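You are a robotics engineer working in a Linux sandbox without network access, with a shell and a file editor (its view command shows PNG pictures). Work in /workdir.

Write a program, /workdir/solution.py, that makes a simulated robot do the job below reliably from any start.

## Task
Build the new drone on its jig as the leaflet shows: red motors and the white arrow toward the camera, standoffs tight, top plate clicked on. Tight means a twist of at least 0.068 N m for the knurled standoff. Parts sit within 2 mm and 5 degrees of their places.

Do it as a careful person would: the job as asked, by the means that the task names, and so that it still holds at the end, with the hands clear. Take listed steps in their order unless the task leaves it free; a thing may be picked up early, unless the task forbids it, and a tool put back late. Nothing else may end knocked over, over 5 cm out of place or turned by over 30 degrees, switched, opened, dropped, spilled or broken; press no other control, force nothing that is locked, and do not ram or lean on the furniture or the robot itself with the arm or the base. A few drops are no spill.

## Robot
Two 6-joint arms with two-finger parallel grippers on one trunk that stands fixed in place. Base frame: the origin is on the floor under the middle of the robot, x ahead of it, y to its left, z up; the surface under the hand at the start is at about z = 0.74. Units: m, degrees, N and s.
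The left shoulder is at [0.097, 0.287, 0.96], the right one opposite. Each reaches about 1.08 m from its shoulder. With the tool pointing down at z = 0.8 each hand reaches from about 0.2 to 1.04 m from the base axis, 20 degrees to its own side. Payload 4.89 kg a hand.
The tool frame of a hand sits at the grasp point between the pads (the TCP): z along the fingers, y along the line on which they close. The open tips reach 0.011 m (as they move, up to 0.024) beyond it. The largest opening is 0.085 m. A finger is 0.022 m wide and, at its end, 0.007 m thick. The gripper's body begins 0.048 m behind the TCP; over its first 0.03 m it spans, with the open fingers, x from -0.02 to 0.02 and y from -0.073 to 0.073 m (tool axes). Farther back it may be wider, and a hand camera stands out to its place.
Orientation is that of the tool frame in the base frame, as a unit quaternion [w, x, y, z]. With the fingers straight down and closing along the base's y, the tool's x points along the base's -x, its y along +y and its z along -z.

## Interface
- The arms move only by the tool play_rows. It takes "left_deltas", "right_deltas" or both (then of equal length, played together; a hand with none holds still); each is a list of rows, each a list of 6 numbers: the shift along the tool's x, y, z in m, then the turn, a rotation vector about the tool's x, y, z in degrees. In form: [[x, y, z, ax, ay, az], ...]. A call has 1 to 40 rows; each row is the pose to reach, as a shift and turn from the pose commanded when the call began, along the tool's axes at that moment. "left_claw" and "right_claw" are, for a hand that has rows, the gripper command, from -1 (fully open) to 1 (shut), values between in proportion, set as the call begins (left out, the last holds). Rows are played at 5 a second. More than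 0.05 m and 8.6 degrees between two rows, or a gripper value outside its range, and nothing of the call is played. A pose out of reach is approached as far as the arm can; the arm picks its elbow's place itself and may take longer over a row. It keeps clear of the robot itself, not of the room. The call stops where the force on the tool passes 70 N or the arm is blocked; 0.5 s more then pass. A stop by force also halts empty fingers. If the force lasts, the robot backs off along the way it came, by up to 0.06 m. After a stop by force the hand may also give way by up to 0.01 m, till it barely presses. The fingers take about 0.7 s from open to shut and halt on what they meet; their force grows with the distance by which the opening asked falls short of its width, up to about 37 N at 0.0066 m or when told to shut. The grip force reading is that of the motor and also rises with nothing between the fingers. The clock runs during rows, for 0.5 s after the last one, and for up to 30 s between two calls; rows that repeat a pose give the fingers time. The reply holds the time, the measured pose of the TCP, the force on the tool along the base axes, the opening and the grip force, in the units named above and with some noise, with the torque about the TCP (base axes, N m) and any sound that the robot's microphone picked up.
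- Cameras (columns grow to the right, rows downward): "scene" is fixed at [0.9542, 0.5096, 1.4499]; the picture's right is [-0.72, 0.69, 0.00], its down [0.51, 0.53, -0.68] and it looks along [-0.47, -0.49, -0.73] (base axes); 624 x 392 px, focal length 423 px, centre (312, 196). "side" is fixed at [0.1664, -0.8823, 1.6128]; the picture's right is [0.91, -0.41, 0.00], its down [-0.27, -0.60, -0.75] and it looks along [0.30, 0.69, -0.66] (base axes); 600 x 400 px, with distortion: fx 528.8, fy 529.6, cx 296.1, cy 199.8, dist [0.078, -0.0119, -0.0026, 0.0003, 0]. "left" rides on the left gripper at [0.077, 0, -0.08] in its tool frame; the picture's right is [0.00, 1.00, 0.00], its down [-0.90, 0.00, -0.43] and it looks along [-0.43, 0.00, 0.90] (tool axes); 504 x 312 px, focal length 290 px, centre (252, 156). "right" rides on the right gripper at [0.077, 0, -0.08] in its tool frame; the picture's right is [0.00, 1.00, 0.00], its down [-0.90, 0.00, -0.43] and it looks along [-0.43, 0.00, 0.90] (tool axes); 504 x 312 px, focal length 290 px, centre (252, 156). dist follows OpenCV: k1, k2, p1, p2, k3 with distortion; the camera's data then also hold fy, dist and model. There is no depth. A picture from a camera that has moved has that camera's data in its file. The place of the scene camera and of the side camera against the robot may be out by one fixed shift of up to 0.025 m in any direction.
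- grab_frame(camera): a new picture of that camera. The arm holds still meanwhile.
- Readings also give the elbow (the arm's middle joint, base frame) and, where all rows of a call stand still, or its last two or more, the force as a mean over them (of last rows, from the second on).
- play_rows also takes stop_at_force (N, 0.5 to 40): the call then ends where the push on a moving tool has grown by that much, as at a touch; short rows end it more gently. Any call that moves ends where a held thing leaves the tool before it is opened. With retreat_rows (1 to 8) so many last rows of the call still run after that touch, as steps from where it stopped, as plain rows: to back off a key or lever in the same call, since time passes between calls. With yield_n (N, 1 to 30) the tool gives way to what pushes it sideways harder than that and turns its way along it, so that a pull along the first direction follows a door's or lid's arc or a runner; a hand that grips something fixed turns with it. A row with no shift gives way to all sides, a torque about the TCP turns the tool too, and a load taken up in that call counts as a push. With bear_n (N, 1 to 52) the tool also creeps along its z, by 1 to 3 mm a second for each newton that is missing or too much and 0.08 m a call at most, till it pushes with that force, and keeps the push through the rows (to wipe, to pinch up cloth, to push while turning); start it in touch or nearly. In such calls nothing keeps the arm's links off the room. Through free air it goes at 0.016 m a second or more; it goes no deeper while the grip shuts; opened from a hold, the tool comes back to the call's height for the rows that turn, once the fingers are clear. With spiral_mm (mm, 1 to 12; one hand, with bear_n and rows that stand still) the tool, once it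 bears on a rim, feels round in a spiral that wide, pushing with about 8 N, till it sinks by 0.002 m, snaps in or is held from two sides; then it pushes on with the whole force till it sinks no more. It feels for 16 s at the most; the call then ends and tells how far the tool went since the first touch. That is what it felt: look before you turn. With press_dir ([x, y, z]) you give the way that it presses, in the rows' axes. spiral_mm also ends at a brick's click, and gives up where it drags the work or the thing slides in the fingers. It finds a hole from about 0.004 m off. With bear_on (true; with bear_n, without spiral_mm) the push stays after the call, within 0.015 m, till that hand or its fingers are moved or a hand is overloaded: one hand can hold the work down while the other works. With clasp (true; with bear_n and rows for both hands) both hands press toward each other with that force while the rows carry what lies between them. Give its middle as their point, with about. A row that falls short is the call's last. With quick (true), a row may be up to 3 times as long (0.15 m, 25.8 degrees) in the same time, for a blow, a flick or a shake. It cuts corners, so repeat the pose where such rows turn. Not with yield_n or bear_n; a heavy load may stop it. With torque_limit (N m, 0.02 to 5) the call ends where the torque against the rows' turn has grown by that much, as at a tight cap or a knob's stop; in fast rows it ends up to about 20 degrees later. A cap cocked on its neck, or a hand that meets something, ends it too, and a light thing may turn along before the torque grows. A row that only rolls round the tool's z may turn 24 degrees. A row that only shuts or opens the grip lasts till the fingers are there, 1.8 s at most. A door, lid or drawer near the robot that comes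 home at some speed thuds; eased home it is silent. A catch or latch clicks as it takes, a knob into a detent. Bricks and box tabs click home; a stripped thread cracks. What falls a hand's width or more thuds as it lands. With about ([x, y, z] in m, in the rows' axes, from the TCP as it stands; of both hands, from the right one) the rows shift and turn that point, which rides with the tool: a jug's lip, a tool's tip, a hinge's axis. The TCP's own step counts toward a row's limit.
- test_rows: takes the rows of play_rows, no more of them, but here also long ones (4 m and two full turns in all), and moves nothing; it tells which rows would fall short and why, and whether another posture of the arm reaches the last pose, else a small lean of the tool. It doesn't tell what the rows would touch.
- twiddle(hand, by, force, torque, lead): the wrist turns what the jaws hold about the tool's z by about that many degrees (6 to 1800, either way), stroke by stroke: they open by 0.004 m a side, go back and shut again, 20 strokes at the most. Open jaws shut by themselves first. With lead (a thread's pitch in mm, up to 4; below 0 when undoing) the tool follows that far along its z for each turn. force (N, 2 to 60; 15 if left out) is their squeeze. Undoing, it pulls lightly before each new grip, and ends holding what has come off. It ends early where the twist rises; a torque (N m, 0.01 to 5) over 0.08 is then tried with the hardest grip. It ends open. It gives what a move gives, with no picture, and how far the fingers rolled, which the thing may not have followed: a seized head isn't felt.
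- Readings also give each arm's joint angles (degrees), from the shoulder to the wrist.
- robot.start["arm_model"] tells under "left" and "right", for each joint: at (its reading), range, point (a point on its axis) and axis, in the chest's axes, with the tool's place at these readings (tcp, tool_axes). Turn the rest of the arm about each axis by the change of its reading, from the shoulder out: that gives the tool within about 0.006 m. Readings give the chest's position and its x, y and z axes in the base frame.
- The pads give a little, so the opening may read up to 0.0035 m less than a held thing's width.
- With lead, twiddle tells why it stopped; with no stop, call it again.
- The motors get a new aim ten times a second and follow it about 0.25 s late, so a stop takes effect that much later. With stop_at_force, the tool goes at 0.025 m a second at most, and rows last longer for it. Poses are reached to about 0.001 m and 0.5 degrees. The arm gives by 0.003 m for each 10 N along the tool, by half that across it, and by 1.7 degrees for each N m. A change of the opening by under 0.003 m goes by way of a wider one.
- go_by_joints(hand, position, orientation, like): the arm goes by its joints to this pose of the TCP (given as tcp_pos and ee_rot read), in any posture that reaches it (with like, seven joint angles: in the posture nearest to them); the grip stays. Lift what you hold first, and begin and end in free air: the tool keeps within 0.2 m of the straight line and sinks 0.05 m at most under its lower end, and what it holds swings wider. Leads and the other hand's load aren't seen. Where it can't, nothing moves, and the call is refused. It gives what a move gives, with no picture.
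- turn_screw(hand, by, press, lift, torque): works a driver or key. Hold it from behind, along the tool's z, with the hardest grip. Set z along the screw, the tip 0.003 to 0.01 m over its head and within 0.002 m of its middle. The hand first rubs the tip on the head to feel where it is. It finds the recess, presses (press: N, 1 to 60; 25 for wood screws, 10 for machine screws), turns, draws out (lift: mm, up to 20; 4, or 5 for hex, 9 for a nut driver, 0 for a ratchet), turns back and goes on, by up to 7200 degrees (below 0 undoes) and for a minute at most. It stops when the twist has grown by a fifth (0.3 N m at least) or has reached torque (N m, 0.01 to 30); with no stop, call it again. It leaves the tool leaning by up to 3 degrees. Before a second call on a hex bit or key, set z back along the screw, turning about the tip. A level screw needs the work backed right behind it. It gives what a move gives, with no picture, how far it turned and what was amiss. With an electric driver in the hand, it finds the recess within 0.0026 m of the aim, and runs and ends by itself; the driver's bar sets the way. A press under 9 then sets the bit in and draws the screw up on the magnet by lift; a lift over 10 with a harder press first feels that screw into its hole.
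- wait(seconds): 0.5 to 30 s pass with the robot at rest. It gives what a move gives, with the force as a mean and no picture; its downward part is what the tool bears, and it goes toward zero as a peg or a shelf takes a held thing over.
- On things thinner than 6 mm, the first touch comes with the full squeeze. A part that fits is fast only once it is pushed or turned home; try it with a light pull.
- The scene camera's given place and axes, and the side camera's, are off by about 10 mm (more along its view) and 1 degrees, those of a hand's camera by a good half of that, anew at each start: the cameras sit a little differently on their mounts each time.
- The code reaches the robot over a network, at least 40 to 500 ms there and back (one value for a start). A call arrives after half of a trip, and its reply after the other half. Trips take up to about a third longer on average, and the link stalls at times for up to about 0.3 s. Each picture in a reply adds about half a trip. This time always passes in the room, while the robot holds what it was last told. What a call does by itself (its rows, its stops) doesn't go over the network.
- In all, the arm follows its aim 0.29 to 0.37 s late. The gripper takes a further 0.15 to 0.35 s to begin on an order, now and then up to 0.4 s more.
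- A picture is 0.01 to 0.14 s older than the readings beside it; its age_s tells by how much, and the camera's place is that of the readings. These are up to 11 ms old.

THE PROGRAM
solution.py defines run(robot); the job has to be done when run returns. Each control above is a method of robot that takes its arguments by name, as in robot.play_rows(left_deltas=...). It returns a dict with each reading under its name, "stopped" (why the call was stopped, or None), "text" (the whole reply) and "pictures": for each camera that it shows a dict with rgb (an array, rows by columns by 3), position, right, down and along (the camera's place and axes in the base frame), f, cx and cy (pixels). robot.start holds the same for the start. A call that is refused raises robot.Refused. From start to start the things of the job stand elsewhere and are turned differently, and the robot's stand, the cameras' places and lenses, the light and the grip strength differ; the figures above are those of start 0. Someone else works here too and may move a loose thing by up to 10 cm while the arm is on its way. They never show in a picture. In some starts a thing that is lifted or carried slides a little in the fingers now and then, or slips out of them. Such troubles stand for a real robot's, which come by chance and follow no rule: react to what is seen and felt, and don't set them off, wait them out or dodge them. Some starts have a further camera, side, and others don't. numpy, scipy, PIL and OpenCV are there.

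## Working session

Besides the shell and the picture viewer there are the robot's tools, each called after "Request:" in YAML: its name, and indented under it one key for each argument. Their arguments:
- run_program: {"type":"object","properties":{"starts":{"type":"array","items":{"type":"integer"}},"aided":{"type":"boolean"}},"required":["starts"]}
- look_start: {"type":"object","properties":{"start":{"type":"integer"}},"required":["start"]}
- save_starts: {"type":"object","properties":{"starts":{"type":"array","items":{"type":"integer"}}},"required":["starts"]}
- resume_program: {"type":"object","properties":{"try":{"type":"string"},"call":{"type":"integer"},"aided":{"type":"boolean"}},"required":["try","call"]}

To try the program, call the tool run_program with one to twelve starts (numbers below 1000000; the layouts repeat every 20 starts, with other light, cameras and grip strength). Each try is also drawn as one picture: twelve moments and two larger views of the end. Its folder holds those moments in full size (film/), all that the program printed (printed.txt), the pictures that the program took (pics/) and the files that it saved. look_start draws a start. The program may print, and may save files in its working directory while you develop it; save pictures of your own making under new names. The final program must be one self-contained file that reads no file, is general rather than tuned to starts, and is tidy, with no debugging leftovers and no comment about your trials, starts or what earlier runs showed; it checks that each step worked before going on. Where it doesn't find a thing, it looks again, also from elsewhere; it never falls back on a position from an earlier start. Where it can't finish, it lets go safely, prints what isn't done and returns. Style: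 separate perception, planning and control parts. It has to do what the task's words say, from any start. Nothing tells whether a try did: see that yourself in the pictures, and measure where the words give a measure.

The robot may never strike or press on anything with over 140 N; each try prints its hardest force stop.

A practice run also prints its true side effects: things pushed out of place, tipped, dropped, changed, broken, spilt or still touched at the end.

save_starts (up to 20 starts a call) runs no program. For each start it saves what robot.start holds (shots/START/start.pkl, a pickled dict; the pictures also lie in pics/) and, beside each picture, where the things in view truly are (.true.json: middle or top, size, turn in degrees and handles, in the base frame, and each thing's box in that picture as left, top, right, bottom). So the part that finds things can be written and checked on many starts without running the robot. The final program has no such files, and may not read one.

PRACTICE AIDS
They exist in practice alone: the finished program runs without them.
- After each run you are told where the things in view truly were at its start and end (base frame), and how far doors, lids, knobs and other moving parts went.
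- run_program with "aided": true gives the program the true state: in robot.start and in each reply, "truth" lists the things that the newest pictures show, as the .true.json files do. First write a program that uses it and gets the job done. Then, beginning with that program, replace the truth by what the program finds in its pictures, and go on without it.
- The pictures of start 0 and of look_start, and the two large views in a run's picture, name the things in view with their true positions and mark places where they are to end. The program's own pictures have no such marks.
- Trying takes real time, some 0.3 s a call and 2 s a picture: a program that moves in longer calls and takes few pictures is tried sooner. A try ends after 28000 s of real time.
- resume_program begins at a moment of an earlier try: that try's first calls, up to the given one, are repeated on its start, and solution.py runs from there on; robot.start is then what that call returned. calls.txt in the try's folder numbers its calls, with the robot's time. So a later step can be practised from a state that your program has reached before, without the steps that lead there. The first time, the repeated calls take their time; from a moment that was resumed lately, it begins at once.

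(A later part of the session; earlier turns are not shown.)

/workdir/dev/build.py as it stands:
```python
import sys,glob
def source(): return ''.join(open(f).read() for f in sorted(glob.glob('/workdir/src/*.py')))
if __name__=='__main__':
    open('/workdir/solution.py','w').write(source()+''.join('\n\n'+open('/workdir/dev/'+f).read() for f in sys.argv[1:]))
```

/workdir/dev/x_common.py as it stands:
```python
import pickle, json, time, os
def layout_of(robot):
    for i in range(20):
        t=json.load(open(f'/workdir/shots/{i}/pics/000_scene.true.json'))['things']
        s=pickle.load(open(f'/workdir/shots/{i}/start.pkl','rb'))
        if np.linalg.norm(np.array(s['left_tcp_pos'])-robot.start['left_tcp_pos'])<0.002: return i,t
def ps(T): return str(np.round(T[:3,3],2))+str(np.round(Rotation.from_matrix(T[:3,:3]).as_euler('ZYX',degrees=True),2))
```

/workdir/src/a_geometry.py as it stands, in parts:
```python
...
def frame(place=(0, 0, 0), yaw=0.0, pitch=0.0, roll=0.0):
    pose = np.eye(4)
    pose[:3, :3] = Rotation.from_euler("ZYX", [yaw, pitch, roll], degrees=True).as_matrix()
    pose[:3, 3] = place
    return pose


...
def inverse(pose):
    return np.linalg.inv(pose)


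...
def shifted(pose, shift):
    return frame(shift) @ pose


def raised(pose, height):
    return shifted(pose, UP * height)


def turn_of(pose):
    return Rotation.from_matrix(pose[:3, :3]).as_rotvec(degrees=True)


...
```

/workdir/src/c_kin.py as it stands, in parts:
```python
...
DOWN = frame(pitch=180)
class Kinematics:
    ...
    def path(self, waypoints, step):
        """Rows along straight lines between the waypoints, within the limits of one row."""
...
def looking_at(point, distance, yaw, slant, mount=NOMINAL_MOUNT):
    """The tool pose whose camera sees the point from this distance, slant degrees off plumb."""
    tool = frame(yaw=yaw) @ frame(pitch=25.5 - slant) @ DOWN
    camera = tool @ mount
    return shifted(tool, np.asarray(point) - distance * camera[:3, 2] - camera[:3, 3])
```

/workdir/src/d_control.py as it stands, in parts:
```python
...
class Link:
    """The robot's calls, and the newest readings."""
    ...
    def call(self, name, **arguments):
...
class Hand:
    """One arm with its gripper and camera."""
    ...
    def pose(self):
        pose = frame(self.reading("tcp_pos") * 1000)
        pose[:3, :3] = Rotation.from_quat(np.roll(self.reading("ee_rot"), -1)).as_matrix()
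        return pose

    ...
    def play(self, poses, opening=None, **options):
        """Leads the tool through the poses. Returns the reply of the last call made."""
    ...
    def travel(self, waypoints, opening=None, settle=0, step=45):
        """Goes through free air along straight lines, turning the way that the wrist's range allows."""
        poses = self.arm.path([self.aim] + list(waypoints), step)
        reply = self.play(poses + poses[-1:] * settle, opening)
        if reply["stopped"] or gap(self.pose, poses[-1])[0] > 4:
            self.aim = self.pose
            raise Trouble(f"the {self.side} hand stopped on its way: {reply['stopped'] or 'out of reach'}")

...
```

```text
truly, at the end (base frame, m): bottom plate middle [0.425, 0.289, 0.752], turned 13.0 degrees; red motor arm middle [0.645, -0.233, 0.76], turned -102.0 degrees; red motor arm middle [0.854, 0.267, 0.76], turned 137.0 degrees; blue motor arm middle [0.778, -0.039, 0.76], turned -74.0 degrees; blue motor arm middle [0.752, -0.221, 0.76], turned 88.0 degrees; clamp plate middle [0.623, -0.119, 0.753], turned 147.0 degrees; flight controller middle [0.579, -0.261, 0.745], turned 54.0 degrees; knurled standoff middle [0.694, 0.069, 0.76], turned -71.0 degrees; knurled standoff middle [0.539, 0.149, 0.752], turned 57.0 degrees; knurled standoff middle [0.687, 0.031, 0.76], turned -57.0 degrees; knurled standoff middle [0.632, 0.215, 0.752], turned -150.0 degrees; top plate middle [0.441, -0.196, 0.751], turned 108.0 degrees; drone leaflet middle [0.943, -0.043, 0.873], turned -94.0 degrees; camera box middle [0.556, 0.375, 0.75], turned -85.0 degrees; timer cover middle [0.716, -0.6, 0.777], turned -90.0 degrees
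truly, parts that move: brown flat box right back ear turns from 90 (shut) to 0 (open) degrees: 0 at the start, 0 to 0 on the way, 0 at the end; brown flat box right side turns from 90 (shut) to 0 (open) degrees: -0 at the start, -0 to -0 on the way, -0 at the end; brown flat box right lid wing turns from 90 (shut) to 0 (open) degrees: 0 at the start, 0 to 0 on the way, 0 at the end; brown flat box inner wall turns from 90 (shut) to 0 (open) degrees: -0 at the start, -0 to -0 on the way, -0 at the end; brown flat box right front ear turns from 90 (shut) to 0 (open) degrees: -0 at the start, -0 to -0 on the way, -0 at the end; brown flat box wall top turns from 90 (shut) to 0 (open) degrees: -0 at the start, -0 to -0 on the way, -0 at the end; brown flat box front wall turns from 90 (shut) to 0 (open) degrees: -0 at the start, -0 to -0 on the way, -0 at the end

start 8: the program ran to its end; ended at 65 s after 46 calls; force stops 0; side effects: none; picture: runs/008_start8/film.png
truly, at the start (base frame, m): bottom plate middle [0.459, 0.319, 0.762], turned 89.0 degrees; red motor arm middle [0.687, -0.091, 0.76], turned -126.0 degrees; red motor arm middle [0.734, 0.175, 0.76], turned 88.0 degrees; blue motor arm middle [0.57, 0.177, 0.76], turned 1.0 degrees; blue motor arm middle [0.769, -0.184, 0.76], turned -2.0 degrees; clamp plate middle [0.395, -0.07, 0.747], turned -93.0 degrees; flight controller middle [0.46, 0.136, 0.745], turned -156.0 degrees; knurled standoff middle [0.548, 0.053, 0.76], turned 38.0 degrees; knurled standoff middle [0.533, 0.016, 0.76], turned 176.0 degrees; knurled standoff middle [0.67, 0.27, 0.752], turned 63.0 degrees; knurled standoff middle [0.377, 0.07, 0.752], turned 13.0 degrees; top plate middle [0.533, -0.198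, 0.751], turned 27.0 degrees; brown flat box right side middle [0.555, 0.543, 0.741], turned to -0.0 degrees (shut 90.0, open 0.0); brown flat box right back ear middle [0.65, 0.543, 0.741], turned to 0.0 degrees (shut 90.0, open 0.0); camera box middle [0.506, 0.425, 0.75], turned -85.0 degrees; brown flat box middle [0.555, 0.65, 0.741], turned -90.0 degrees
truly, at the end (base frame, m): bottom plate middle [0.459, 0.319, 0.762], turned 89.0 degrees; red motor arm middle [0.687, -0.091, 0.76], turned -126.0 degrees; red motor arm middle [0.734, 0.175, 0.76], turned 88.0 degrees; blue motor arm middle [0.57, 0.177, 0.76], turned 1.0 degrees; blue motor arm middle [0.769, -0.184, 0.76], turned -2.0 degrees; clamp plate middle [0.395, -0.07, 0.747], turned -93.0 degrees; flight controller middle [0.46, 0.136, 0.745], turned -156.0 degrees; knurled standoff middle [0.548, 0.053, 0.76], turned 38.0 degrees; knurled standoff middle [0.533, 0.016, 0.76], turned 176.0 degrees; knurled standoff middle [0.67, 0.27, 0.752], turned 63.0 degrees; knurled standoff middle [0.377, 0.07, 0.752], turned 13.0 degrees; top plate middle [0.533, -0.198, 0.751], turned 27.0 degrees; drone leaflet middle [0.888, 0.125, 0.873], turned -89.0 degrees; timer cover middle [0.666, -0.55, 0.777], turned -90.0 degrees; camera box middle [0.506, 0.425, 0.75], turned -85.0 degrees
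truly, parts that move: brown flat box right side turns from 90 (shut) to 0 (open) degrees: -0 at the start, -0 to -0 on the way, -0 at the end; brown flat box right back ear turns from 90 (shut) to 0 (open) degrees: 0 at the start, 0 to 0 on the way, 0 at the end; brown flat box right front ear turns from 90 (shut) to 0 (open) degrees: -0 at the start, -0 to -0 on the way, -0 at the end; brown flat box inner wall turns from 90 (shut) to 0 (open) degrees: -0 at the start, -0 to -0 on the way, -0 at the end; brown flat box wall top turns from 90 (shut) to 0 (open) degrees: -0 at the start, -0 to -0 on the way, -0 at the end; brown flat box right lid wing turns from 90 (shut) to 0 (open) degrees: 0 at the start, 0 to 0 on the way, 0 at the end

start 9: the program ran to its end; ended at 74 s after 46 calls; force stops 0; side effects: none; picture: runs/008_start9/film.png
truly, at the start (base frame, m): bottom plate middle [0.497, 0.155, 0.763], turned 58.0 degrees; red motor arm middle [0.534, -0.401, 0.76], turned 111.0 degrees; red motor arm middle [0.757, 0.191, 0.76], turned -97.0 degrees; blue motor arm middle [0.787, 0.053, 0.76], turned 88.0 degrees; blue motor arm middle [0.698, -0.265, 0.76], turned 8.0 degrees; clamp plate middle [0.783, -0.392, 0.747], turned -143.0 degrees; flight controller middle [0.507, 0.052, 0.745], turned 4.0 degrees; knurled standoff middle [0.701, 0.146, 0.752], turned -160.0 degrees; knurled standoff middle [0.701, 0.104, 0.752], turned -45.0 degrees; knurled standoff middle [0.529, -0.131, 0.745], turned -95.0 degrees; knurled standoff middle [0.796, -0.064, 0.752], turned -136.0 degrees; top plate middle [0.498, -0.205, 0.751], turned 132.0 degrees; camera box middle [0.556, 0.275, 0.75], turned -85.0 degrees; brown flat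 box right side middle [0.605, 0.393, 0.741], turned to -0.0 degrees (shut 90.0, open 0.0); brown flat box right back ear middle [0.7, 0.393, 0.741], turned to 0.0 degrees (shut 90.0, open 0.0); brown flat box right front ear middle [0.508, 0.393, 0.741], turned to -0.0 degrees (shut 90.0, open 0.0)
truly, at the end (base frame, m): bottom plate middle [0.497, 0.155, 0.763], turned 58.0 degrees; red motor arm middle [0.534, -0.401, 0.76], turned 111.0 degrees; red motor arm middle [0.757, 0.191, 0.76], turned -97.0 degrees; blue motor arm middle [0.787, 0.053, 0.76], turned 88.0 degrees; blue motor arm middle [0.698, -0.265, 0.76], turned 8.0 degrees; clamp plate middle [0.783, -0.392, 0.747], turned -143.0 degrees; flight controller middle [0.507, 0.052, 0.745], turned 4.0 degrees; knurled standoff middle [0.701, 0.146, 0.752], turned -160.0 degrees; knurled standoff middle [0.701, 0.104, 0.752], turned -45.0 degrees; knurled standoff middle [0.529, -0.131, 0.745], turned -95.0 degrees; knurled standoff middle [0.796, -0.064, 0.752], turned -136.0 degrees; top plate middle [0.498, -0.205, 0.751], turned 132.0 degrees; drone leaflet middle [0.945, -0.112, 0.873], turned -89.0 degrees; camera box middle [0.556, 0.275, 0.75], turned -85.0 degrees
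truly, parts that move: brown flat box right side turns from 90 (shut) to 0 (open) degrees: -0 at the start, -0 to -0 on the way, -0 at the end; brown flat box right back ear turns from 90 (shut) to 0 (open) degrees: 0 at the start, 0 to 0 on the way, 0 at the end; brown flat box right front ear turns from 90 (shut) to 0 (open) degrees: -0 at the start, -0 to -0 on the way, -0 at the end; brown flat box inner wall turns from 90 (shut) to 0 (open) degrees: -0 at the start, -0 to -0 on the way, -0 at the end; brown flat box wall top turns from 90 (shut) to 0 (open) degrees: -0 at the start, -0 to -0 on the way, -0 at the end; brown flat box front wall turns from 90 (shut) to 0 (open) degrees: -0 at the start, -0 to -0 on the way, -0 at the end; brown flat box left front ear turns from 90 (shut) to 0 (open) degrees: -0 at the start, -0 to -0 on the way, -0 at the end; brown flat box right lid wing turns from 90 (shut) to 0 (open) degrees: 0 at the start, 0 to 0 on the way, 0 at the end

start 10: the program crashed; ended at 15 s after 12 calls; force stops 0; side effects: none; picture: runs/008_start10/film.png
truly, at the start (base frame, m): bottom plate middle [0.585, 0.267, 0.764], turned 33.0 degrees; red motor arm middle [0.673, -0.144, 0.76], turned -85.0 degrees; red motor arm middle [0.777, 0.031, 0.76], turned 106.0 degrees; blue motor arm middle [0.424, 0.187, 0.76], turned 86.0 degrees; blue motor arm middle [0.766, -0.163, 0.76], turned -105.0 degrees; clamp plate middle [0.486, -0.195, 0.759], turned -90.0 degrees; flight controller middle [0.447, -0.223, 0.745], turned -170.0 degrees; knurled standoff middle [0.501, 0.231, 0.752], turned -99.0 degrees; knurled standoff middle [0.432, 0.007, 0.752], turned -44.0 degrees; knurled standoff middle [0.56,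 -0.24, 0.752], turned -37.0 degrees; knurled standoff middle [0.769, 0.174, 0.752], turned -36.0 degrees; top plate middle [0.492, -0.079, 0.751], turned -13.0 degrees; camera box middle [0.556, 0.425, 0.75], turned -85.0 degrees; brown flat box right side middle [0.605, 0.543, 0.741], turned to -0.0 degrees (shut 90.0, open 0.0); brown flat box right front ear middle [0.508, 0.543, 0.741], turned to -0.0 degrees (shut 90.0, open 0.0); brown flat box right back ear middle [0.7, 0.543, 0.741], turned to 0.0 degrees (shut 90.0, open 0.0)
truly, at the end (base frame, m): bottom plate middle [0.585, 0.267, 0.764], turned 33.0 degrees; red motor arm middle [0.673, -0.144, 0.76], turned -85.0 degrees; red motor arm middle [0.777, 0.031, 0.76], turned 106.0 degrees; blue motor arm middle [0.424, 0.187, 0.76], turned 86.0 degrees; blue motor arm middle [0.766, -0.163, 0.76], turned -105.0 degrees; clamp plate middle [0.486, -0.195, 0.759], turned -90.0 degrees; flight controller middle [0.447, -0.223, 0.745], turned -170.0 degrees; knurled standoff middle [0.501, 0.231, 0.752], turned -99.0 degrees; knurled standoff middle [0.432, 0.007, 0.752], turned -44.0 degrees; knurled standoff middle [0.56, -0.24, 0.752], turned -37.0 degrees; knurled standoff middle [0.769, 0.174, 0.752], turned -36.0 degrees; top plate middle [0.492, -0.079, 0.751], turned -13.0 degrees; drone leaflet middle [0.948, 0.033, 0.873], turned -94.0 degrees; brown flat box right front ear middle [0.508, 0.543, 0.741], turned to -0.0 degrees (shut 90.0, open 0.0); brown flat box inner wall middle [0.453, 0.65, 0.741], turned to -0.0 degrees (shut 90.0, open 0.0); brown flat box wall top middle [0.481, 0.65, 0.741], turned to -0.0 degrees (shut 90.0, open 0.0)
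truly, parts that move: brown flat box right side turns from 90 (shut) to 0 (open) degrees: -0 at the start, -0 to -0 on the way, -0 at the end; brown flat box right front ear turns from 90 (shut) to 0 (open) degrees: -0 at the start, -0 to -0 on the way, -0 at the end; brown flat box right back ear turns from 90 (shut) to 0 (open) degrees: 0 at the start, 0 to 0 on the way, 0 at the end; brown flat box inner wall turns from 90 (shut) to 0 (open) degrees: -0 at the start, -0 to -0 on the way, -0 at the end; brown flat box wall top turns from 90 (shut) to 0 (open) degrees: -0 at the start, -0 to -0 on the way, -0 at the end
Traceback (most recent call last):
  File "solution.py", line 623, in run
    shot(R,looking_at(J+[150,20,0],330,0,25),'survey')
    ~~~~^^^^^^^^^^^^^^^^^^^^^^^^^^^^^^^^^^^^^^^^^^^^^^
  File "solution.py", line 618, in shot
    h.travel([T],settle=2); v=h.view(); out.append((h.side,tag,v.rgb,v.tool,T,h.width))
    ~~~~~~~~^^^^^^^^^^^^^^
  File "solution.py", line 592, in travel
    raise Trouble(f"the {self.side} hand stopped on its way: {reply['stopped'] or 'out of reach'}")
<run_path>.Trouble: the right hand stopped on its way: out of reach

start 11: the program ran to its end; ended at 64 s after 46 calls; force stops 0; side effects: none; picture: runs/008_start11/film.png
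truly, at the start (base frame, m): bottom plate middle [0.54, -0.036, 0.758], turned -86.0 degrees; red motor arm middle [0.715, -0.178, 0.76], turned 83.0 degrees; red motor arm middle [0.804, 0.293, 0.76], turned -126.0 degrees; blue motor arm middle [0.78, 0.173, 0.76], turned 29.0 degrees; blue motor arm middle [0.835, -0.171, 0.76], turned 79.0 degrees; clamp plate middle [0.525, -0.152, 0.747], turned -165.0 degrees; flight controller middle [0.609, -0.273, 0.745], turned 25.0 degrees; knurled standoff middle [0.695, 0.024, 0.76], turned 41.0 degrees; knurled standoff middle [0.534, -0.209, 0.752], turned 31.0 degrees; knurled standoff middle [0.546, 0.299, 0.752], turned -180.0 degrees; knurled standoff middle [0.834, 0.03, 0.752], turned 136.0 degrees; top plate middle [0.632, -0.15, 0.751], turned 178.0 degrees; camera box middle [0.606, 0.375, 0.75], turned -85.0 degrees; brown flat box right side middle [0.655, 0.493, 0.741], turned to -0.0 degrees (shut 90.0, open 0.0); brown flat box right front ear middle [0.558, 0.493, 0.741], turned to -0.0 degrees (shut 90.0, open 0.0); brown flat box right back ear middle [0.75, 0.493, 0.741], turned to 0.0 degrees (shut 90.0, open 0.0)
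truly, at the end (base frame, m): bottom plate middle [0.54, -0.036, 0.758], turned -86.0 degrees; red motor arm middle [0.715, -0.178, 0.76], turned 83.0 degrees; red motor arm middle [0.804, 0.293, 0.76], turned -126.0 degrees; blue motor arm middle [0.78, 0.173, 0.76], turned 29.0 degrees; blue motor arm middle [0.835, -0.171, 0.76], turned 79.0 degrees; clamp plate middle [0.525, -0.152, 0.747], turned -165.0 degrees; flight controller middle [0.609, -0.273, 0.745], turned 25.0 degrees; knurled standoff middle [0.695, 0.024, 0.76], turned 41.0 degrees; knurled standoff middle [0.534, -0.209, 0.752], turned 31.0 degrees; knurled standoff middle [0.546, 0.299, 0.752], turned -180.0 degrees; knurled standoff middle [0.834, 0.03, 0.752], turned 136.0 degrees; top plate middle [0.632, -0.15, 0.751], turned 178.0 degrees; drone leaflet middle [1.006, 0.031, 0.873], turned -85.0 degrees; camera box middle [0.606, 0.375, 0.75], turned -85.0 degrees
truly, parts that move: brown flat box right side turns from 90 (shut) to 0 (open) degrees: -0 at the start, -0 to -0 on the way, -0 at the end; brown flat box right front ear turns from 90 (shut) to 0 (open) degrees: -0 at the start, -0 to -0 on the way, -0 at the end; brown flat box right back ear turns from 90 (shut) to 0 (open) degrees: 0 at the start, 0 to 0 on the way, 0 at the end; brown flat box inner wall turns from 90 (shut) to 0 (open) degrees: -0 at the start, -0 to -0 on the way, -0 at the end; brown flat box wall top turns from 90 (shut) to 0 (open) degrees: -0 at the start, -0 to -0 on the way, -0 at the end; brown flat box front wall turns from 90 (shut) to 0 (open) degrees: -0 at the start, -0 to -0 on the way, -0 at the end; brown flat box right lid wing turns from 90 (shut) to 0 (open) degrees: 0 at the start,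 0 to 0 on the way, 0 at the end

start 12: the program ran to its end; ended at 81 s after 46 calls; force stops 0; side effects: none; picture: runs/008_start12/film.png
truly, at the start (base frame, m): bottom plate middle [0.474, 0.156, 0.76], turned -109.0 degrees; red motor arm middle [0.524, -0.169, 0.76], turned 162.0 degrees; red motor arm middle [0.73, 0.307, 0.76], turned 162.0 degrees; blue motor arm middle [0.661, 0.097, 0.76], turned -151.0 degrees; blue motor arm middle [0.709, -0.265, 0.76], turned 52.0 degrees; clamp plate middle [0.505, -0.281, 0.759], turned -29.0 degrees; flight controller middle [0.475, -0.082, 0.745], turned -167.0 degrees; knurled standoff middle [0.657, 0.246, 0.752], turned -179.0 degrees; knurled standoff middle [0.415, -0.284, 0.752], turned -175.0 degrees; knurled standoff middle [0.683, -0.061, 0.76], turned -81.0 degrees; knurled standoff middle [0.762, 0.11, 0.752], turned -101.0 degrees; top plate middle [0.611, -0.293, 0.751], turned 174.0 degrees; camera box middle [0.556, 0.325, 0.75], turned -85.0 degrees; brown flat box right back ear middle [0.7, 0.443, 0.741], turned to 0.0 degrees (shut 90.0, open 0.0); brown flat box right side middle [0.605, 0.443, 0.741], turned to -0.0 degrees (shut 90.0, open 0.0); brown flat box right lid wing middle [0.796, 0.453, 0.741], turned to 0.0 degrees (shut 90.0, open 0.0)
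truly, at the end (base frame, m): bottom plate middle [0.474, 0.156, 0.76], turned -109.0 degrees; red motor arm middle [0.524, -0.169, 0.76], turned 162.0 degrees; red motor arm middle [0.73, 0.307, 0.76], turned 162.0 degrees; blue motor arm middle [0.661, 0.097, 0.76], turned -151.0 degrees; blue motor arm middle [0.709, -0.265, 0.76], turned 52.0 degrees; clamp plate middle [0.505, -0.281, 0.759], turned -29.0 degrees; flight controller middle [0.475, -0.082, 0.745], turned -167.0 degrees; knurled standoff middle [0.657, 0.246, 0.752], turned -179.0 degrees; knurled standoff middle [0.415, -0.284, 0.752], turned -175.0 degrees; knurled standoff middle [0.683, -0.061, 0.76], turned -81.0 degrees; knurled standoff middle [0.762, 0.11, 0.752], turned -101.0 degrees; top plate middle [0.611, -0.293, 0.751], turned 174.0 degrees; drone leaflet middle [0.926, -0.113, 0.873], turned -91.0 degrees; camera box middle [0.556, 0.325, 0.75], turned -85.0 degrees; timer cover middle [0.716, -0.65, 0.777], turned -90.0 degrees
truly, parts that move: brown flat box right back ear turns from 90 (shut) to 0 (open) degrees: 0 at the start, 0 to 0 on the way, 0 at the end; brown flat box right side turns from 90 (shut) to 0 (open) degrees: -0 at the start, -0 to -0 on the way, -0 at the end; brown flat box right lid wing turns from 90 (shut) to 0 (open) degrees: 0 at the start, 0 to 0 on the way, 0 at the end; brown flat box inner wall turns from 90 (shut) to 0 (open) degrees: -0 at the start, -0 to -0 on the way, -0 at the end; brown flat box wall top turns from 90 (shut) to 0 (open) degrees: -0 at the start, -0 to -0 on the way, -0 at the end; brown flat box front wall turns from 90 (shut) to 0 (open) degrees: -0 at the start, -0 to -0 on the way, -0 at the end; brown flat box right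 front ear turns from 90 (shut) to 0 (open) degrees: -0 at the start, -0 to -0 on the way, -0 at the end

start 13: the program ran to its end; ended at 61 s after 44 calls; force stops 0; side effects: none; picture: runs/008_start13/film.png
truly, at the start (base frame, m): bottom plate middle [0.795, 0.254, 0.752], turned 95.0 degrees; red motor arm middle [0.534, -0.208, 0.76], turned -155.0 degrees; red motor arm middle [0.829, 0.004, 0.76], turned 81.0 degrees; blue motor arm middle [0.487, 0.165, 0.76], turned -78.0 degrees; blue motor arm middle [0.822, -0.243, 0.76], turned 89.0 degrees; clamp plate middle [0.522, -0.112, 0.747], turned 108.0 degrees; flight controller middle [0.659, -0.316, 0.745], turned 35.0 degrees; knurled standoff middle [0.802, 0.142, 0.752], turned -64.0 degrees; knurled standoff middle [0.671, 0.154, 0.752], turned 177.0 degrees; knurled standoff middle [0.557, 0.134, 0.752], turned -143.0 degrees; knurled standoff middle [0.843, -0.162, 0.752], turned -150.0 degrees; top plate middle [0.738, -0.231, 0.751], turned -110.0 degrees; camera box middle [0.606, 0.325, 0.75], turned -85.0 degrees; drone leaflet middle [1.001, -0.134, 0.873], turned -89.0 degrees; brown flat box right front ear middle [0.558, 0.443, 0.741], turned to -0.0 degrees (shut 90.0, open 0.0); brown flat box right side middle [0.655, 0.443, 0.741], turned to -0.0 degrees (shut 90.0, open 0.0)
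truly, at the end (base frame, m): bottom plate middle [0.795, 0.254, 0.752], turned 95.0 degrees; red motor arm middle [0.534, -0.208, 0.76], turned -155.0 degrees; red motor arm middle [0.829, 0.004, 0.76], turned 81.0 degrees; blue motor arm middle [0.487, 0.165, 0.76], turned -78.0 degrees; blue motor arm middle [0.822, -0.243, 0.76], turned 89.0 degrees; clamp plate middle [0.522, -0.112, 0.747], turned 108.0 degrees; flight controller middle [0.659, -0.316, 0.745], turned 35.0 degrees; knurled standoff middle [0.802, 0.142, 0.752], turned -64.0 degrees; knurled standoff middle [0.671, 0.154, 0.752], turned 177.0 degrees; knurled standoff middle [0.557, 0.134, 0.752], turned -143.0 degrees; knurled standoff middle [0.843, -0.162, 0.752], turned -150.0 degrees; top plate middle [0.738, -0.231, 0.751], turned -110.0 degrees; drone leaflet middle [1.001, -0.134, 0.873], turned -89.0 degrees; camera box middle [0.606, 0.325, 0.75], turned -85.0 degrees
truly, parts that move: brown flat box right front ear turns from 90 (shut) to 0 (open) degrees: -0 at the start, -0 to -0 on the way, -0 at the end; brown flat box right side turns from 90 (shut) to 0 (open) degrees: -0 at the start, -0 to -0 on the way, -0 at the end; brown flat box inner wall turns from 90 (shut) to 0 (open) degrees: -0 at the start, -0 to -0 on the way, -0 at the end; brown flat box wall top turns from 90 (shut) to 0 (open) degrees: -0 at the start, -0 to -0 on the way, -0 at the end; brown flat box front wall turns from 90 (shut) to 0 (open) degrees: -0 at the start, -0 to -0 on the way, -0 at the end; brown flat box right back ear turns from 90 (shut) to 0 (open) degrees: 0 at the start, 0 to 0 on the way, 0 at the end; brown flat box right lid wing turns from 90 (shut) to 0 (open) degrees: 0 at the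 start, 0 to 0 on the way, 0 at the end
unreachable 0 0

start 14: the program crashed; ended at 9 s after 6 calls; force stops 0; side effects: none; picture: runs/008_start14/film.png
truly, at the start (base frame, m): bottom plate middle [0.5, 0.315, 0.762], turned 116.0 degrees; red motor arm middle [0.657, -0.113, 0.76], turned 82.0 degrees; red motor arm middle [0.731, 0.38, 0.76], turned -172.0 degrees; blue motor arm middle [0.694, 0.244, 0.76], turned 138.0 degrees; blue motor arm middle [0.479, -0.069, 0.76], turned -119.0 degrees; clamp plate middle [0.576, -0.138, 0.747], turned -172.0 degrees; flight controller middle [0.588, -0.073, 0.745], turned 35.0 degrees; knurled standoff middle [0.783, 0.073, 0.752], turned 72.0 degrees; knurled standoff middle [0.547, 0.168, 0.745], turned -2.0 degrees; knurled standoff middle [0.514, 0.039, 0.752], turned 32.0 degrees; knurled standoff middle [0.778, -0.002, 0.752], turned -25.0 degrees; top plate middle [0.751, -0.16, 0.751], turned 12.0 degrees; camera box middle [0.556, 0.425, 0.75], turned -85.0 degrees; brown flat box right back ear middle [0.7, 0.543, 0.741], turned to 0.0 degrees (shut 90.0, open 0.0); brown flat box right side middle [0.605, 0.543, 0.741], turned to -0.0 degrees (shut 90.0, open 0.0); brown flat box right lid wing middle [0.796, 0.553, 0.741], turned to 0.0 degrees (shut 90.0, open 0.0)
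truly, at the end (base frame, m): bottom plate middle [0.5, 0.315, 0.762], turned 116.0 degrees; red motor arm middle [0.657, -0.113, 0.76], turned 82.0 degrees; red motor arm middle [0.731, 0.38, 0.76], turned -172.0 degrees; blue motor arm middle [0.694, 0.244, 0.76], turned 138.0 degrees; blue motor arm middle [0.479, -0.069, 0.76], turned -119.0 degrees; clamp plate middle [0.576, -0.138, 0.747], turned -172.0 degrees; flight controller middle [0.588, -0.073, 0.745], turned 35.0 degrees; knurled standoff middle [0.783, 0.073, 0.752], turned 72.0 degrees; knurled standoff middle [0.547, 0.168, 0.745], turned -2.0 degrees; knurled standoff middle [0.514, 0.039, 0.752], turned 32.0 degrees; knurled standoff middle [0.778, -0.002, 0.752], turned -25.0 degrees; top plate middle [0.751, -0.16, 0.751], turned 12.0 degrees; brown flat box right front ear middle [0.508, 0.543, 0.741], turned to -0.0 degrees (shut 90.0, open 0.0); brown flat box inner wall middle [0.453, 0.65, 0.741], turned to -0.0 degrees (shut 90.0, open 0.0); brown flat box wall top middle [0.481, 0.65, 0.741], turned to -0.0 degrees (shut 90.0, open 0.0); camera box middle [0.556, 0.425, 0.75], turned -85.0 degrees
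truly, parts that move: brown flat box right back ear turns from 90 (shut) to 0 (open) degrees: 0 at the start, 0 to 0 on the way, 0 at the end; brown flat box right side turns from 90 (shut) to 0 (open) degrees: -0 at the start, -0 to -0 on the way, -0 at the end; brown flat box right lid wing turns from 90 (shut) to 0 (open) degrees: 0 at the start, 0 to 0 on the way, 0 at the end; brown flat box right front ear turns from 90 (shut) to 0 (open) degrees: -0 at the start, -0 to -0 on the way, -0 at the end; brown flat box inner wall turns from 90 (shut) to 0 (open) degrees: -0 at the start, -0 to -0 on the way, -0 at the end; brown flat box wall top turns from 90 (shut) to 0 (open) degrees: -0 at the start, -0 to -0 on the way, -0 at the end
Traceback (most recent call last):
  File "solution.py", line 621, in run
    for x in (-200,-70,60,): shot(R,looking_at(J+[x,-200,0],310,0,15),'survey')
                             ~~~~^^^^^^^^^^^^^^^^^^^^^^^^^^^^^^^^^^^^^^^^^^^^^^
  File "solution.py", line 618, in shot
    h.travel([T],settle=2); v=h.view(); out.append((h.side,tag,v.rgb,v.tool,T,h.width))
    ~~~~~~~~^^^^^^^^^^^^^^
  File "solution.py", line 592, in travel
    raise Trouble(f"the {self.side} hand stopped on its way: {reply['stopped'] or 'out of reach'}")
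<run_path>.Trouble: the right hand stopped on its way: out of reach

start 15: the program ran to its end; ended at 70 s after 46 calls; force stops 0; side effects: none; picture: runs/008_start15/film.png
truly, at the start (base frame, m): bottom plate middle [0.434, 0.122, 0.755], turned -172.0 degrees; red motor arm middle [0.676, -0.259, 0.76], turned -90.0 degrees; red motor arm middle [0.824, 0.239, 0.76], turned 173.0 degrees; blue motor arm middle [0.708, 0.126, 0.76], turned 50.0 degrees; blue motor arm middle [0.764, -0.265, 0.76], turned -65.0 degrees; clamp plate middle [0.477, -0.029, 0.76], turned -82.0 degrees; flight controller middle [0.436, -0.156, 0.745], turned 52.0 degrees; knurled standoff middle [0.582, -0.088, 0.76], turned 74.0 degrees; knurled standoff middle [0.531, -0.17, 0.752], turned 77.0 degrees; knurled standoff middle [0.786, -0.097, 0.752], turned 123.0 degrees; knurled standoff middle [0.48, -0.135, 0.752], turned 142.0 degrees; top plate middle [0.6, -0.204, 0.751], turned 177.0 degrees; camera box middle [0.556, 0.325, 0.75], turned -85.0 degrees; brown flat box right back ear middle [0.7, 0.444, 0.741], turned to 0.0 degrees (shut 90.0, open 0.0); brown flat box right side middle [0.605, 0.443, 0.741], turned to -0.0 degrees (shut 90.0, open 0.0); brown flat box right lid wing middle [0.796, 0.453, 0.741], turned to 0.0 degrees (shut 90.0, open 0.0)
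truly, at the end (base frame, m): bottom plate middle [0.434, 0.122, 0.755], turned -172.0 degrees; red motor arm middle [0.676, -0.259, 0.76], turned -90.0 degrees; red motor arm middle [0.824, 0.239, 0.76], turned 173.0 degrees; blue motor arm middle [0.708, 0.126, 0.76], turned 50.0 degrees; blue motor arm middle [0.764, -0.265, 0.76], turned -65.0 degrees; clamp plate middle [0.477, -0.029, 0.76], turned -82.0 degrees; flight controller middle [0.436, -0.156, 0.745], turned 52.0 degrees; knurled standoff middle [0.582, -0.088, 0.76], turned 74.0 degrees; knurled standoff middle [0.531, -0.17, 0.752], turned 77.0 degrees; knurled standoff middle [0.786, -0.097, 0.752], turned 123.0 degrees; knurled standoff middle [0.48, -0.135, 0.752], turned 142.0 degrees; top plate middle [0.6, -0.204, 0.751], turned 177.0 degrees; drone leaflet middle [0.968, -0.026, 0.873], turned -99.0 degrees; timer cover middle [0.716, -0.65, 0.777], turned -90.0 degrees
truly, parts that move: brown flat box right back ear turns from 90 (shut) to 0 (open) degrees: 0 at the start, 0 to 0 on the way, 0 at the end; brown flat box right side turns from 90 (shut) to 0 (open) degrees: -0 at the start, -0 to -0 on the way, -0 at the end; brown flat box right lid wing turns from 90 (shut) to 0 (open) degrees: 0 at the start, 0 to 0 on the way, 0 at the end; brown flat box left side turns from 90 (shut) to 0 (open) degrees: -0 at the start, -0 to -0 on the way, -0 at the end; brown flat box right front ear turns from 90 (shut) to 0 (open) degrees: -0 at the start, -0 to -0 on the way, -0 at the end; brown flat box inner wall turns from 90 (shut) to 0 (open) degrees: -0 at the start, -0 to -0 on the way, -0 at the end
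```

```bash
ls /workdir/runs/*/survey.pkl | wc -l
```

```text
14
```

```bash
cd /workdir/dev; cat > x_small.py <<'EOF'
def run(robot):
    i,truth=layout_of(robot)
    J=np.array([x for x in truth if x['name']=='camera box'][0]['centre'])*1000+[90,-375,-10]
    link=Link(robot); L,R=Hand(link,'left'),Hand(link,'right')
    f=open('log.txt','w'); rng=np.random.default_rng(0)
    def rep(tag,h=R):
        d=h.pose[:3,3]-h.aim[:3,3]; a=turn_of(h.pose@inverse(h.aim))
        print('%-8s'%tag,'t=%.1f'%link.readings['time'],np.round(d,1),np.round(a,1),file=f,flush=True)
    def go(T,tail):
        poses=R.arm.path([R.aim,T],45); R.play(poses+tail)
    L.travel([frame((400,520,1050))@DOWN])
    go(looking_at([600,-50,740],440,0,15),[]); rep('first')
    for x in (-200,-70,60,):
        T=looking_at(J+[x,-200,0],310,0,15); go(T,[T,T]); rep('long')
        for k in range(3): R.play([raised(R.aim,0.02)]); rep(' tiny')
    def rnd(): return frame(J+[rng.uniform(-100,50),rng.uniform(-200,50),rng.uniform(120,200)],rng.uniform(-60,60))@DOWN
    for k in range(5):
        T=rnd(); go(raised(T,0.3),[raised(T,0.2),raised(T,0.1),T]); rep('tail')
    for k in range(5):
        T=rnd(); go(T,[]); rep('plain')
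        q=Rotation.from_matrix(T[:3,:3]).as_quat()
        r=link.call('go_by_joints',hand='right',position=list(T[:3,3]/1000+[0.0003,0,0]),orientation=list(np.roll(q,1))); R.aim=shifted(T,(0.3,0,0)); rep(' joints')
        R.play([R.aim]); rep(' same')
    for k in range(2):
        T=rnd(); go(T,[T]); rep('plain')
        for j in range(5): R.play([raised(R.aim,-2)],stop_at_force=5); rep(' saf')
        for j in range(3): R.play([raised(R.aim,-2)],yield_n=5); rep(' yield')
        for j in range(3): R.play([R.aim],bear_n=2); rep(' bear'); 
        print(link.readings['text'][-300:],link.readings['stopped'],file=f)
        R.aim=R.pose
EOF
python3 build.py x_common.py x_small.py
```

```text
(no output)
```

Request:
run_program:
  starts: [14]

```text
start 14: the program ran to its end; ended at 79 s after 58 calls; force stops 0; side effects: none; picture: runs/009_start14/film.png
truly, at the start (base frame, m): bottom plate middle [0.5, 0.315, 0.762], turned 116.0 degrees; red motor arm middle [0.657, -0.113, 0.76], turned 82.0 degrees; red motor arm middle [0.731, 0.38, 0.76], turned -172.0 degrees; blue motor arm middle [0.694, 0.244, 0.76], turned 138.0 degrees; blue motor arm middle [0.479, -0.069, 0.76], turned -119.0 degrees; clamp plate middle [0.576, -0.138, 0.747], turned -172.0 degrees; flight controller middle [0.588, -0.073, 0.745], turned 35.0 degrees; knurled standoff middle [0.783, 0.073, 0.752], turned 72.0 degrees; knurled standoff middle [0.547, 0.168, 0.745], turned -2.0 degrees; knurled standoff middle [0.514, 0.039, 0.752], turned 32.0 degrees; knurled standoff middle [0.778, -0.002, 0.752], turned -25.0 degrees; top plate middle [0.751, -0.16, 0.751], turned 12.0 degrees; camera box middle [0.556, 0.425, 0.75], turned -85.0 degrees; brown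 flat box right back ear middle [0.7, 0.543, 0.741], turned to 0.0 degrees (shut 90.0, open 0.0); brown flat box right side middle [0.605, 0.543, 0.741], turned to -0.0 degrees (shut 90.0, open 0.0); brown flat box right lid wing middle [0.796, 0.553, 0.741], turned to 0.0 degrees (shut 90.0, open 0.0)
truly, at the end (base frame, m): bottom plate middle [0.5, 0.315, 0.762], turned 116.0 degrees; red motor arm middle [0.657, -0.113, 0.76], turned 82.0 degrees; red motor arm middle [0.731, 0.38, 0.76], turned -172.0 degrees; blue motor arm middle [0.694, 0.244, 0.76], turned 138.0 degrees; blue motor arm middle [0.479, -0.069, 0.76], turned -119.0 degrees; clamp plate middle [0.576, -0.138, 0.747], turned -172.0 degrees; flight controller middle [0.588, -0.073, 0.745], turned 35.0 degrees; knurled standoff middle [0.783, 0.073, 0.752], turned 72.0 degrees; knurled standoff middle [0.547, 0.168, 0.745], turned -2.0 degrees; knurled standoff middle [0.514, 0.039, 0.752], turned 32.0 degrees; knurled standoff middle [0.778, -0.002, 0.752], turned -25.0 degrees; top plate middle [0.751, -0.16, 0.751], turned 12.0 degrees; brown flat box right front ear middle [0.508, 0.543, 0.741], turned to -0.0 degrees (shut 90.0, open 0.0); brown flat box inner wall middle [0.453, 0.65, 0.741], turned to -0.0 degrees (shut 90.0, open 0.0); brown flat box wall top middle [0.481, 0.65, 0.741], turned to -0.0 degrees (shut 90.0, open 0.0); drone leaflet middle [0.952, -0.001, 0.873], turned -100.0 degrees
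truly, parts that move: brown flat box right back ear turns from 90 (shut) to 0 (open) degrees: 0 at the start, 0 to 0 on the way, 0 at the end; brown flat box right side turns from 90 (shut) to 0 (open) degrees: -0 at the start, -0 to -0 on the way, -0 at the end; brown flat box right lid wing turns from 90 (shut) to 0 (open) degrees: 0 at the start, 0 to 0 on the way, 0 at the end; brown flat box right front ear turns from 90 (shut) to 0 (open) degrees: -0 at the start, -0 to -0 on the way, -0 at the end; brown flat box inner wall turns from 90 (shut) to 0 (open) degrees: -0 at the start, -0 to -0 on the way, -0 at the end; brown flat box wall top turns from 90 (shut) to 0 (open) degrees: -0 at the start, -0 to -0 on the way, -0 at the end
```

```bash
cd /workdir; cat runs/009_start14/log.txt | tr -s ' '
```

```text
first t=3.4 [ 0.4 2.7 -1.2] [-0.2 -0.3 0. ]
long t=5.7 [ 0. -2.3 -0.8] [ 0. -0.1 0. ]
 tiny t=6.7 [ 0.1 -2.1 -0.9] [ 0. -0.1 0. ]
 tiny t=7.7 [ 0. -2.1 -0.9] [ 0. -0.1 0. ]
 tiny t=8.7 [ 0. -2.1 -0.9] [ 0. -0.1 0. ]
long t=10.5 [1.2 0. 0.2] [ 0. -0.1 0. ]
 tiny t=11.5 [1. 0. 0.2] [ 0. -0.1 0. ]
 tiny t=12.6 [1. 0. 0.2] [ 0. -0.1 0. ]
 tiny t=13.6 [1. 0. 0.2] [ 0. -0.1 0. ]
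long t=15.4 [ 1.2 -0.7 0.2] [ 0. -0.1 0. ]
 tiny t=16.4 [ 1.1 -0.7 0.2] [ 0. -0.1 0. ]
 tiny t=17.4 [ 1.1 -0.7 0.2] [ 0. -0.1 0. ]
 tiny t=18.4 [ 1.1 -0.7 0.2] [ 0. -0.1 0. ]
tail t=21.4 [ 0.6 -0. 0.3] [0.1 0.2 0.2]
tail t=25.1 [-0.3 -0.1 0.3] [-0.2 0.2 0. ]
tail t=28.7 [ 0.6 -0.3 -0.2] [-0.1 -0.1 0.2]
tail t=31.3 [-0.8 1.1 1. ] [0.1 0.2 0. ]
tail t=33.6 [-2. -0.3 0.6] [ 0. 0. -0.4]
plain t=35.2 [-0.7 -0.4 2.9] [ 0.4 -0.2 0.1]
 joints t=36.2 [ 0.1 0.7 -0.2] [ 0.2 0. -0.1]
 same t=37.2 [ 0.2 0.7 -0.1] [ 0.2 -0.1 -0.1]
plain t=39.0 [-2.1 1. -0.2] [-0. 0. 0.1]
 joints t=40.1 [-0.3 -0.6 -0.4] [ 0.1 -0.1 -0.1]
 same t=41.1 [-0.4 -0.6 -0.3] [ 0.1 -0.1 -0.1]
plain t=43.9 [ 1.9 0.4 -0.2] [0.1 0.1 0.1]
 joints t=44.9 [ 0.6 -0.5 -0.4] [0.1 0.2 0.1]
 same t=45.9 [ 0.6 -0.4 -0.4] [0.1 0.2 0.1]
plain t=47.1 [-0.2 -2.4 0.7] [-0.2 -0.2 0. ]
 joints t=48.1 [ 0.5 -0.3 0.4] [-0.2 -0.1 0.2]
 same t=49.2 [ 0.5 -0.3 0.4] [-0.1 -0.1 0.2]
plain t=50.4 [ 0.8 -2.2 1.2] [-0.2 -0.1 -0.2]
 joints t=51.4 [ 0.1 0. -0.1] [-0.1 -0.2 -0.2]
 same t=52.4 [ 0.1 0. -0. ] [-0.1 -0.2 -0.2]
plain t=54.2 [ 0.5 -0.2 -1.7] [ 0.1 0.1 -0. ]
 saf t=55.2 [ 0.4 -0.1 -0.8] [ 0. 0.1 -0. ]
 saf t=56.2 [ 1.2 0.2 -0.9] [ 0. 0.1 -0. ]
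 saf t=57.3 [-0.3 0.5 -1. ] [ 0. 0.1 -0. ]
 saf t=58.3 [ 0.5 1.1 -1.2] [ 0. 0.2 -0. ]
 saf t=59.3 [ 0.5 1. -0. ] [ 0. 0.2 -0. ]
 yield t=60.3 [ 0.5 1.1 -0.1] [ 0. 0.2 -0. ]
 yield t=61.3 [ 0.5 1.1 -0.2] [ 0. 0.2 -0. ]
 yield t=62.3 [ 1.1 0.5 -0.1] [ 0. 0.2 -0. ]
 bear t=63.3 [ 1.3 0.3 -1.4] [ 0. 0.1 -0. ]
 bear t=64.3 [ 1.1 0.4 -2.1] [ 0. 0.1 -0. ]
 bear t=65.3 [ 1.1 0.4 -2.1] [ 0. 0.1 -0. ]
0.0851
right_gripper_force: 0.2
right_joint angles: [19.9, 30.8, 0.0, 88.8, 119.5, 89.9, 39.5]
right_elbow: [0.2636, -0.3396, 1.3234]
right joints allow a turn about the tool's z of: [130.0, -210.0]
chest position: [0.0, 0.0001, 0.9599]
chest axes: [[1.0, 0.0, 0.0], [0.0, 1.0, 0.0], [0.0, 0.0, 1.0]] None
plain t=67.4 [ 0.8 -1. -1.3] [-0.3 -0. -0.1]
 saf t=68.4 [ 0.5 -0.3 -0.4] [-0.3 -0. -0.2]
 saf t=69.4 [ 0.5 -0.4 -0.5] [-0.2 -0. -0.2]
 saf t=70.4 [ 0.3 -0.4 0.5] [-0.2 -0. -0.2]
 saf t=71.4 [ 0.2 -0.4 -0.8] [-0.3 -0. -0.2]
 saf t=72.4 [ 0.5 -0.5 -0.7] [-0.3 -0. -0.2]
 yield t=73.5 [ 0.3 -0.4 -0.6] [-0.2 -0. -0.2]
 yield t=74.5 [ 0.6 -0.4 -0.7] [-0.2 -0. -0.2]
 yield t=75.5 [ 0.4 -0.4 -0.5] [-0.2 -0. -0.2]
 bear t=76.5 [ 0.4 -0.4 -1.7] [-0.2 -0. -0.2]
 bear t=77.5 [ 0.4 -0.5 -2.8] [-0.2 -0. -0.2]
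 bear t=78.5 [ 0.3 -0.4 -4. ] [-0.2 -0. -0.2]
 0.0851
right_gripper_force: 0.0
right_joint angles: [31.6, 40.5, 0.0, 77.3, 117.7, 90.2, 17.0]
right_elbow: [0.2908, -0.2694, 1.282]
right joints allow a turn about the tool's z of: [150.0, -190.0]
chest position: [0.0, 0.0001, 0.9599]
chest axes: [[1.0, 0.0, 0.0], [0.0, 1.0, 0.0], [0.0, 0.0, 1.0]] None
```

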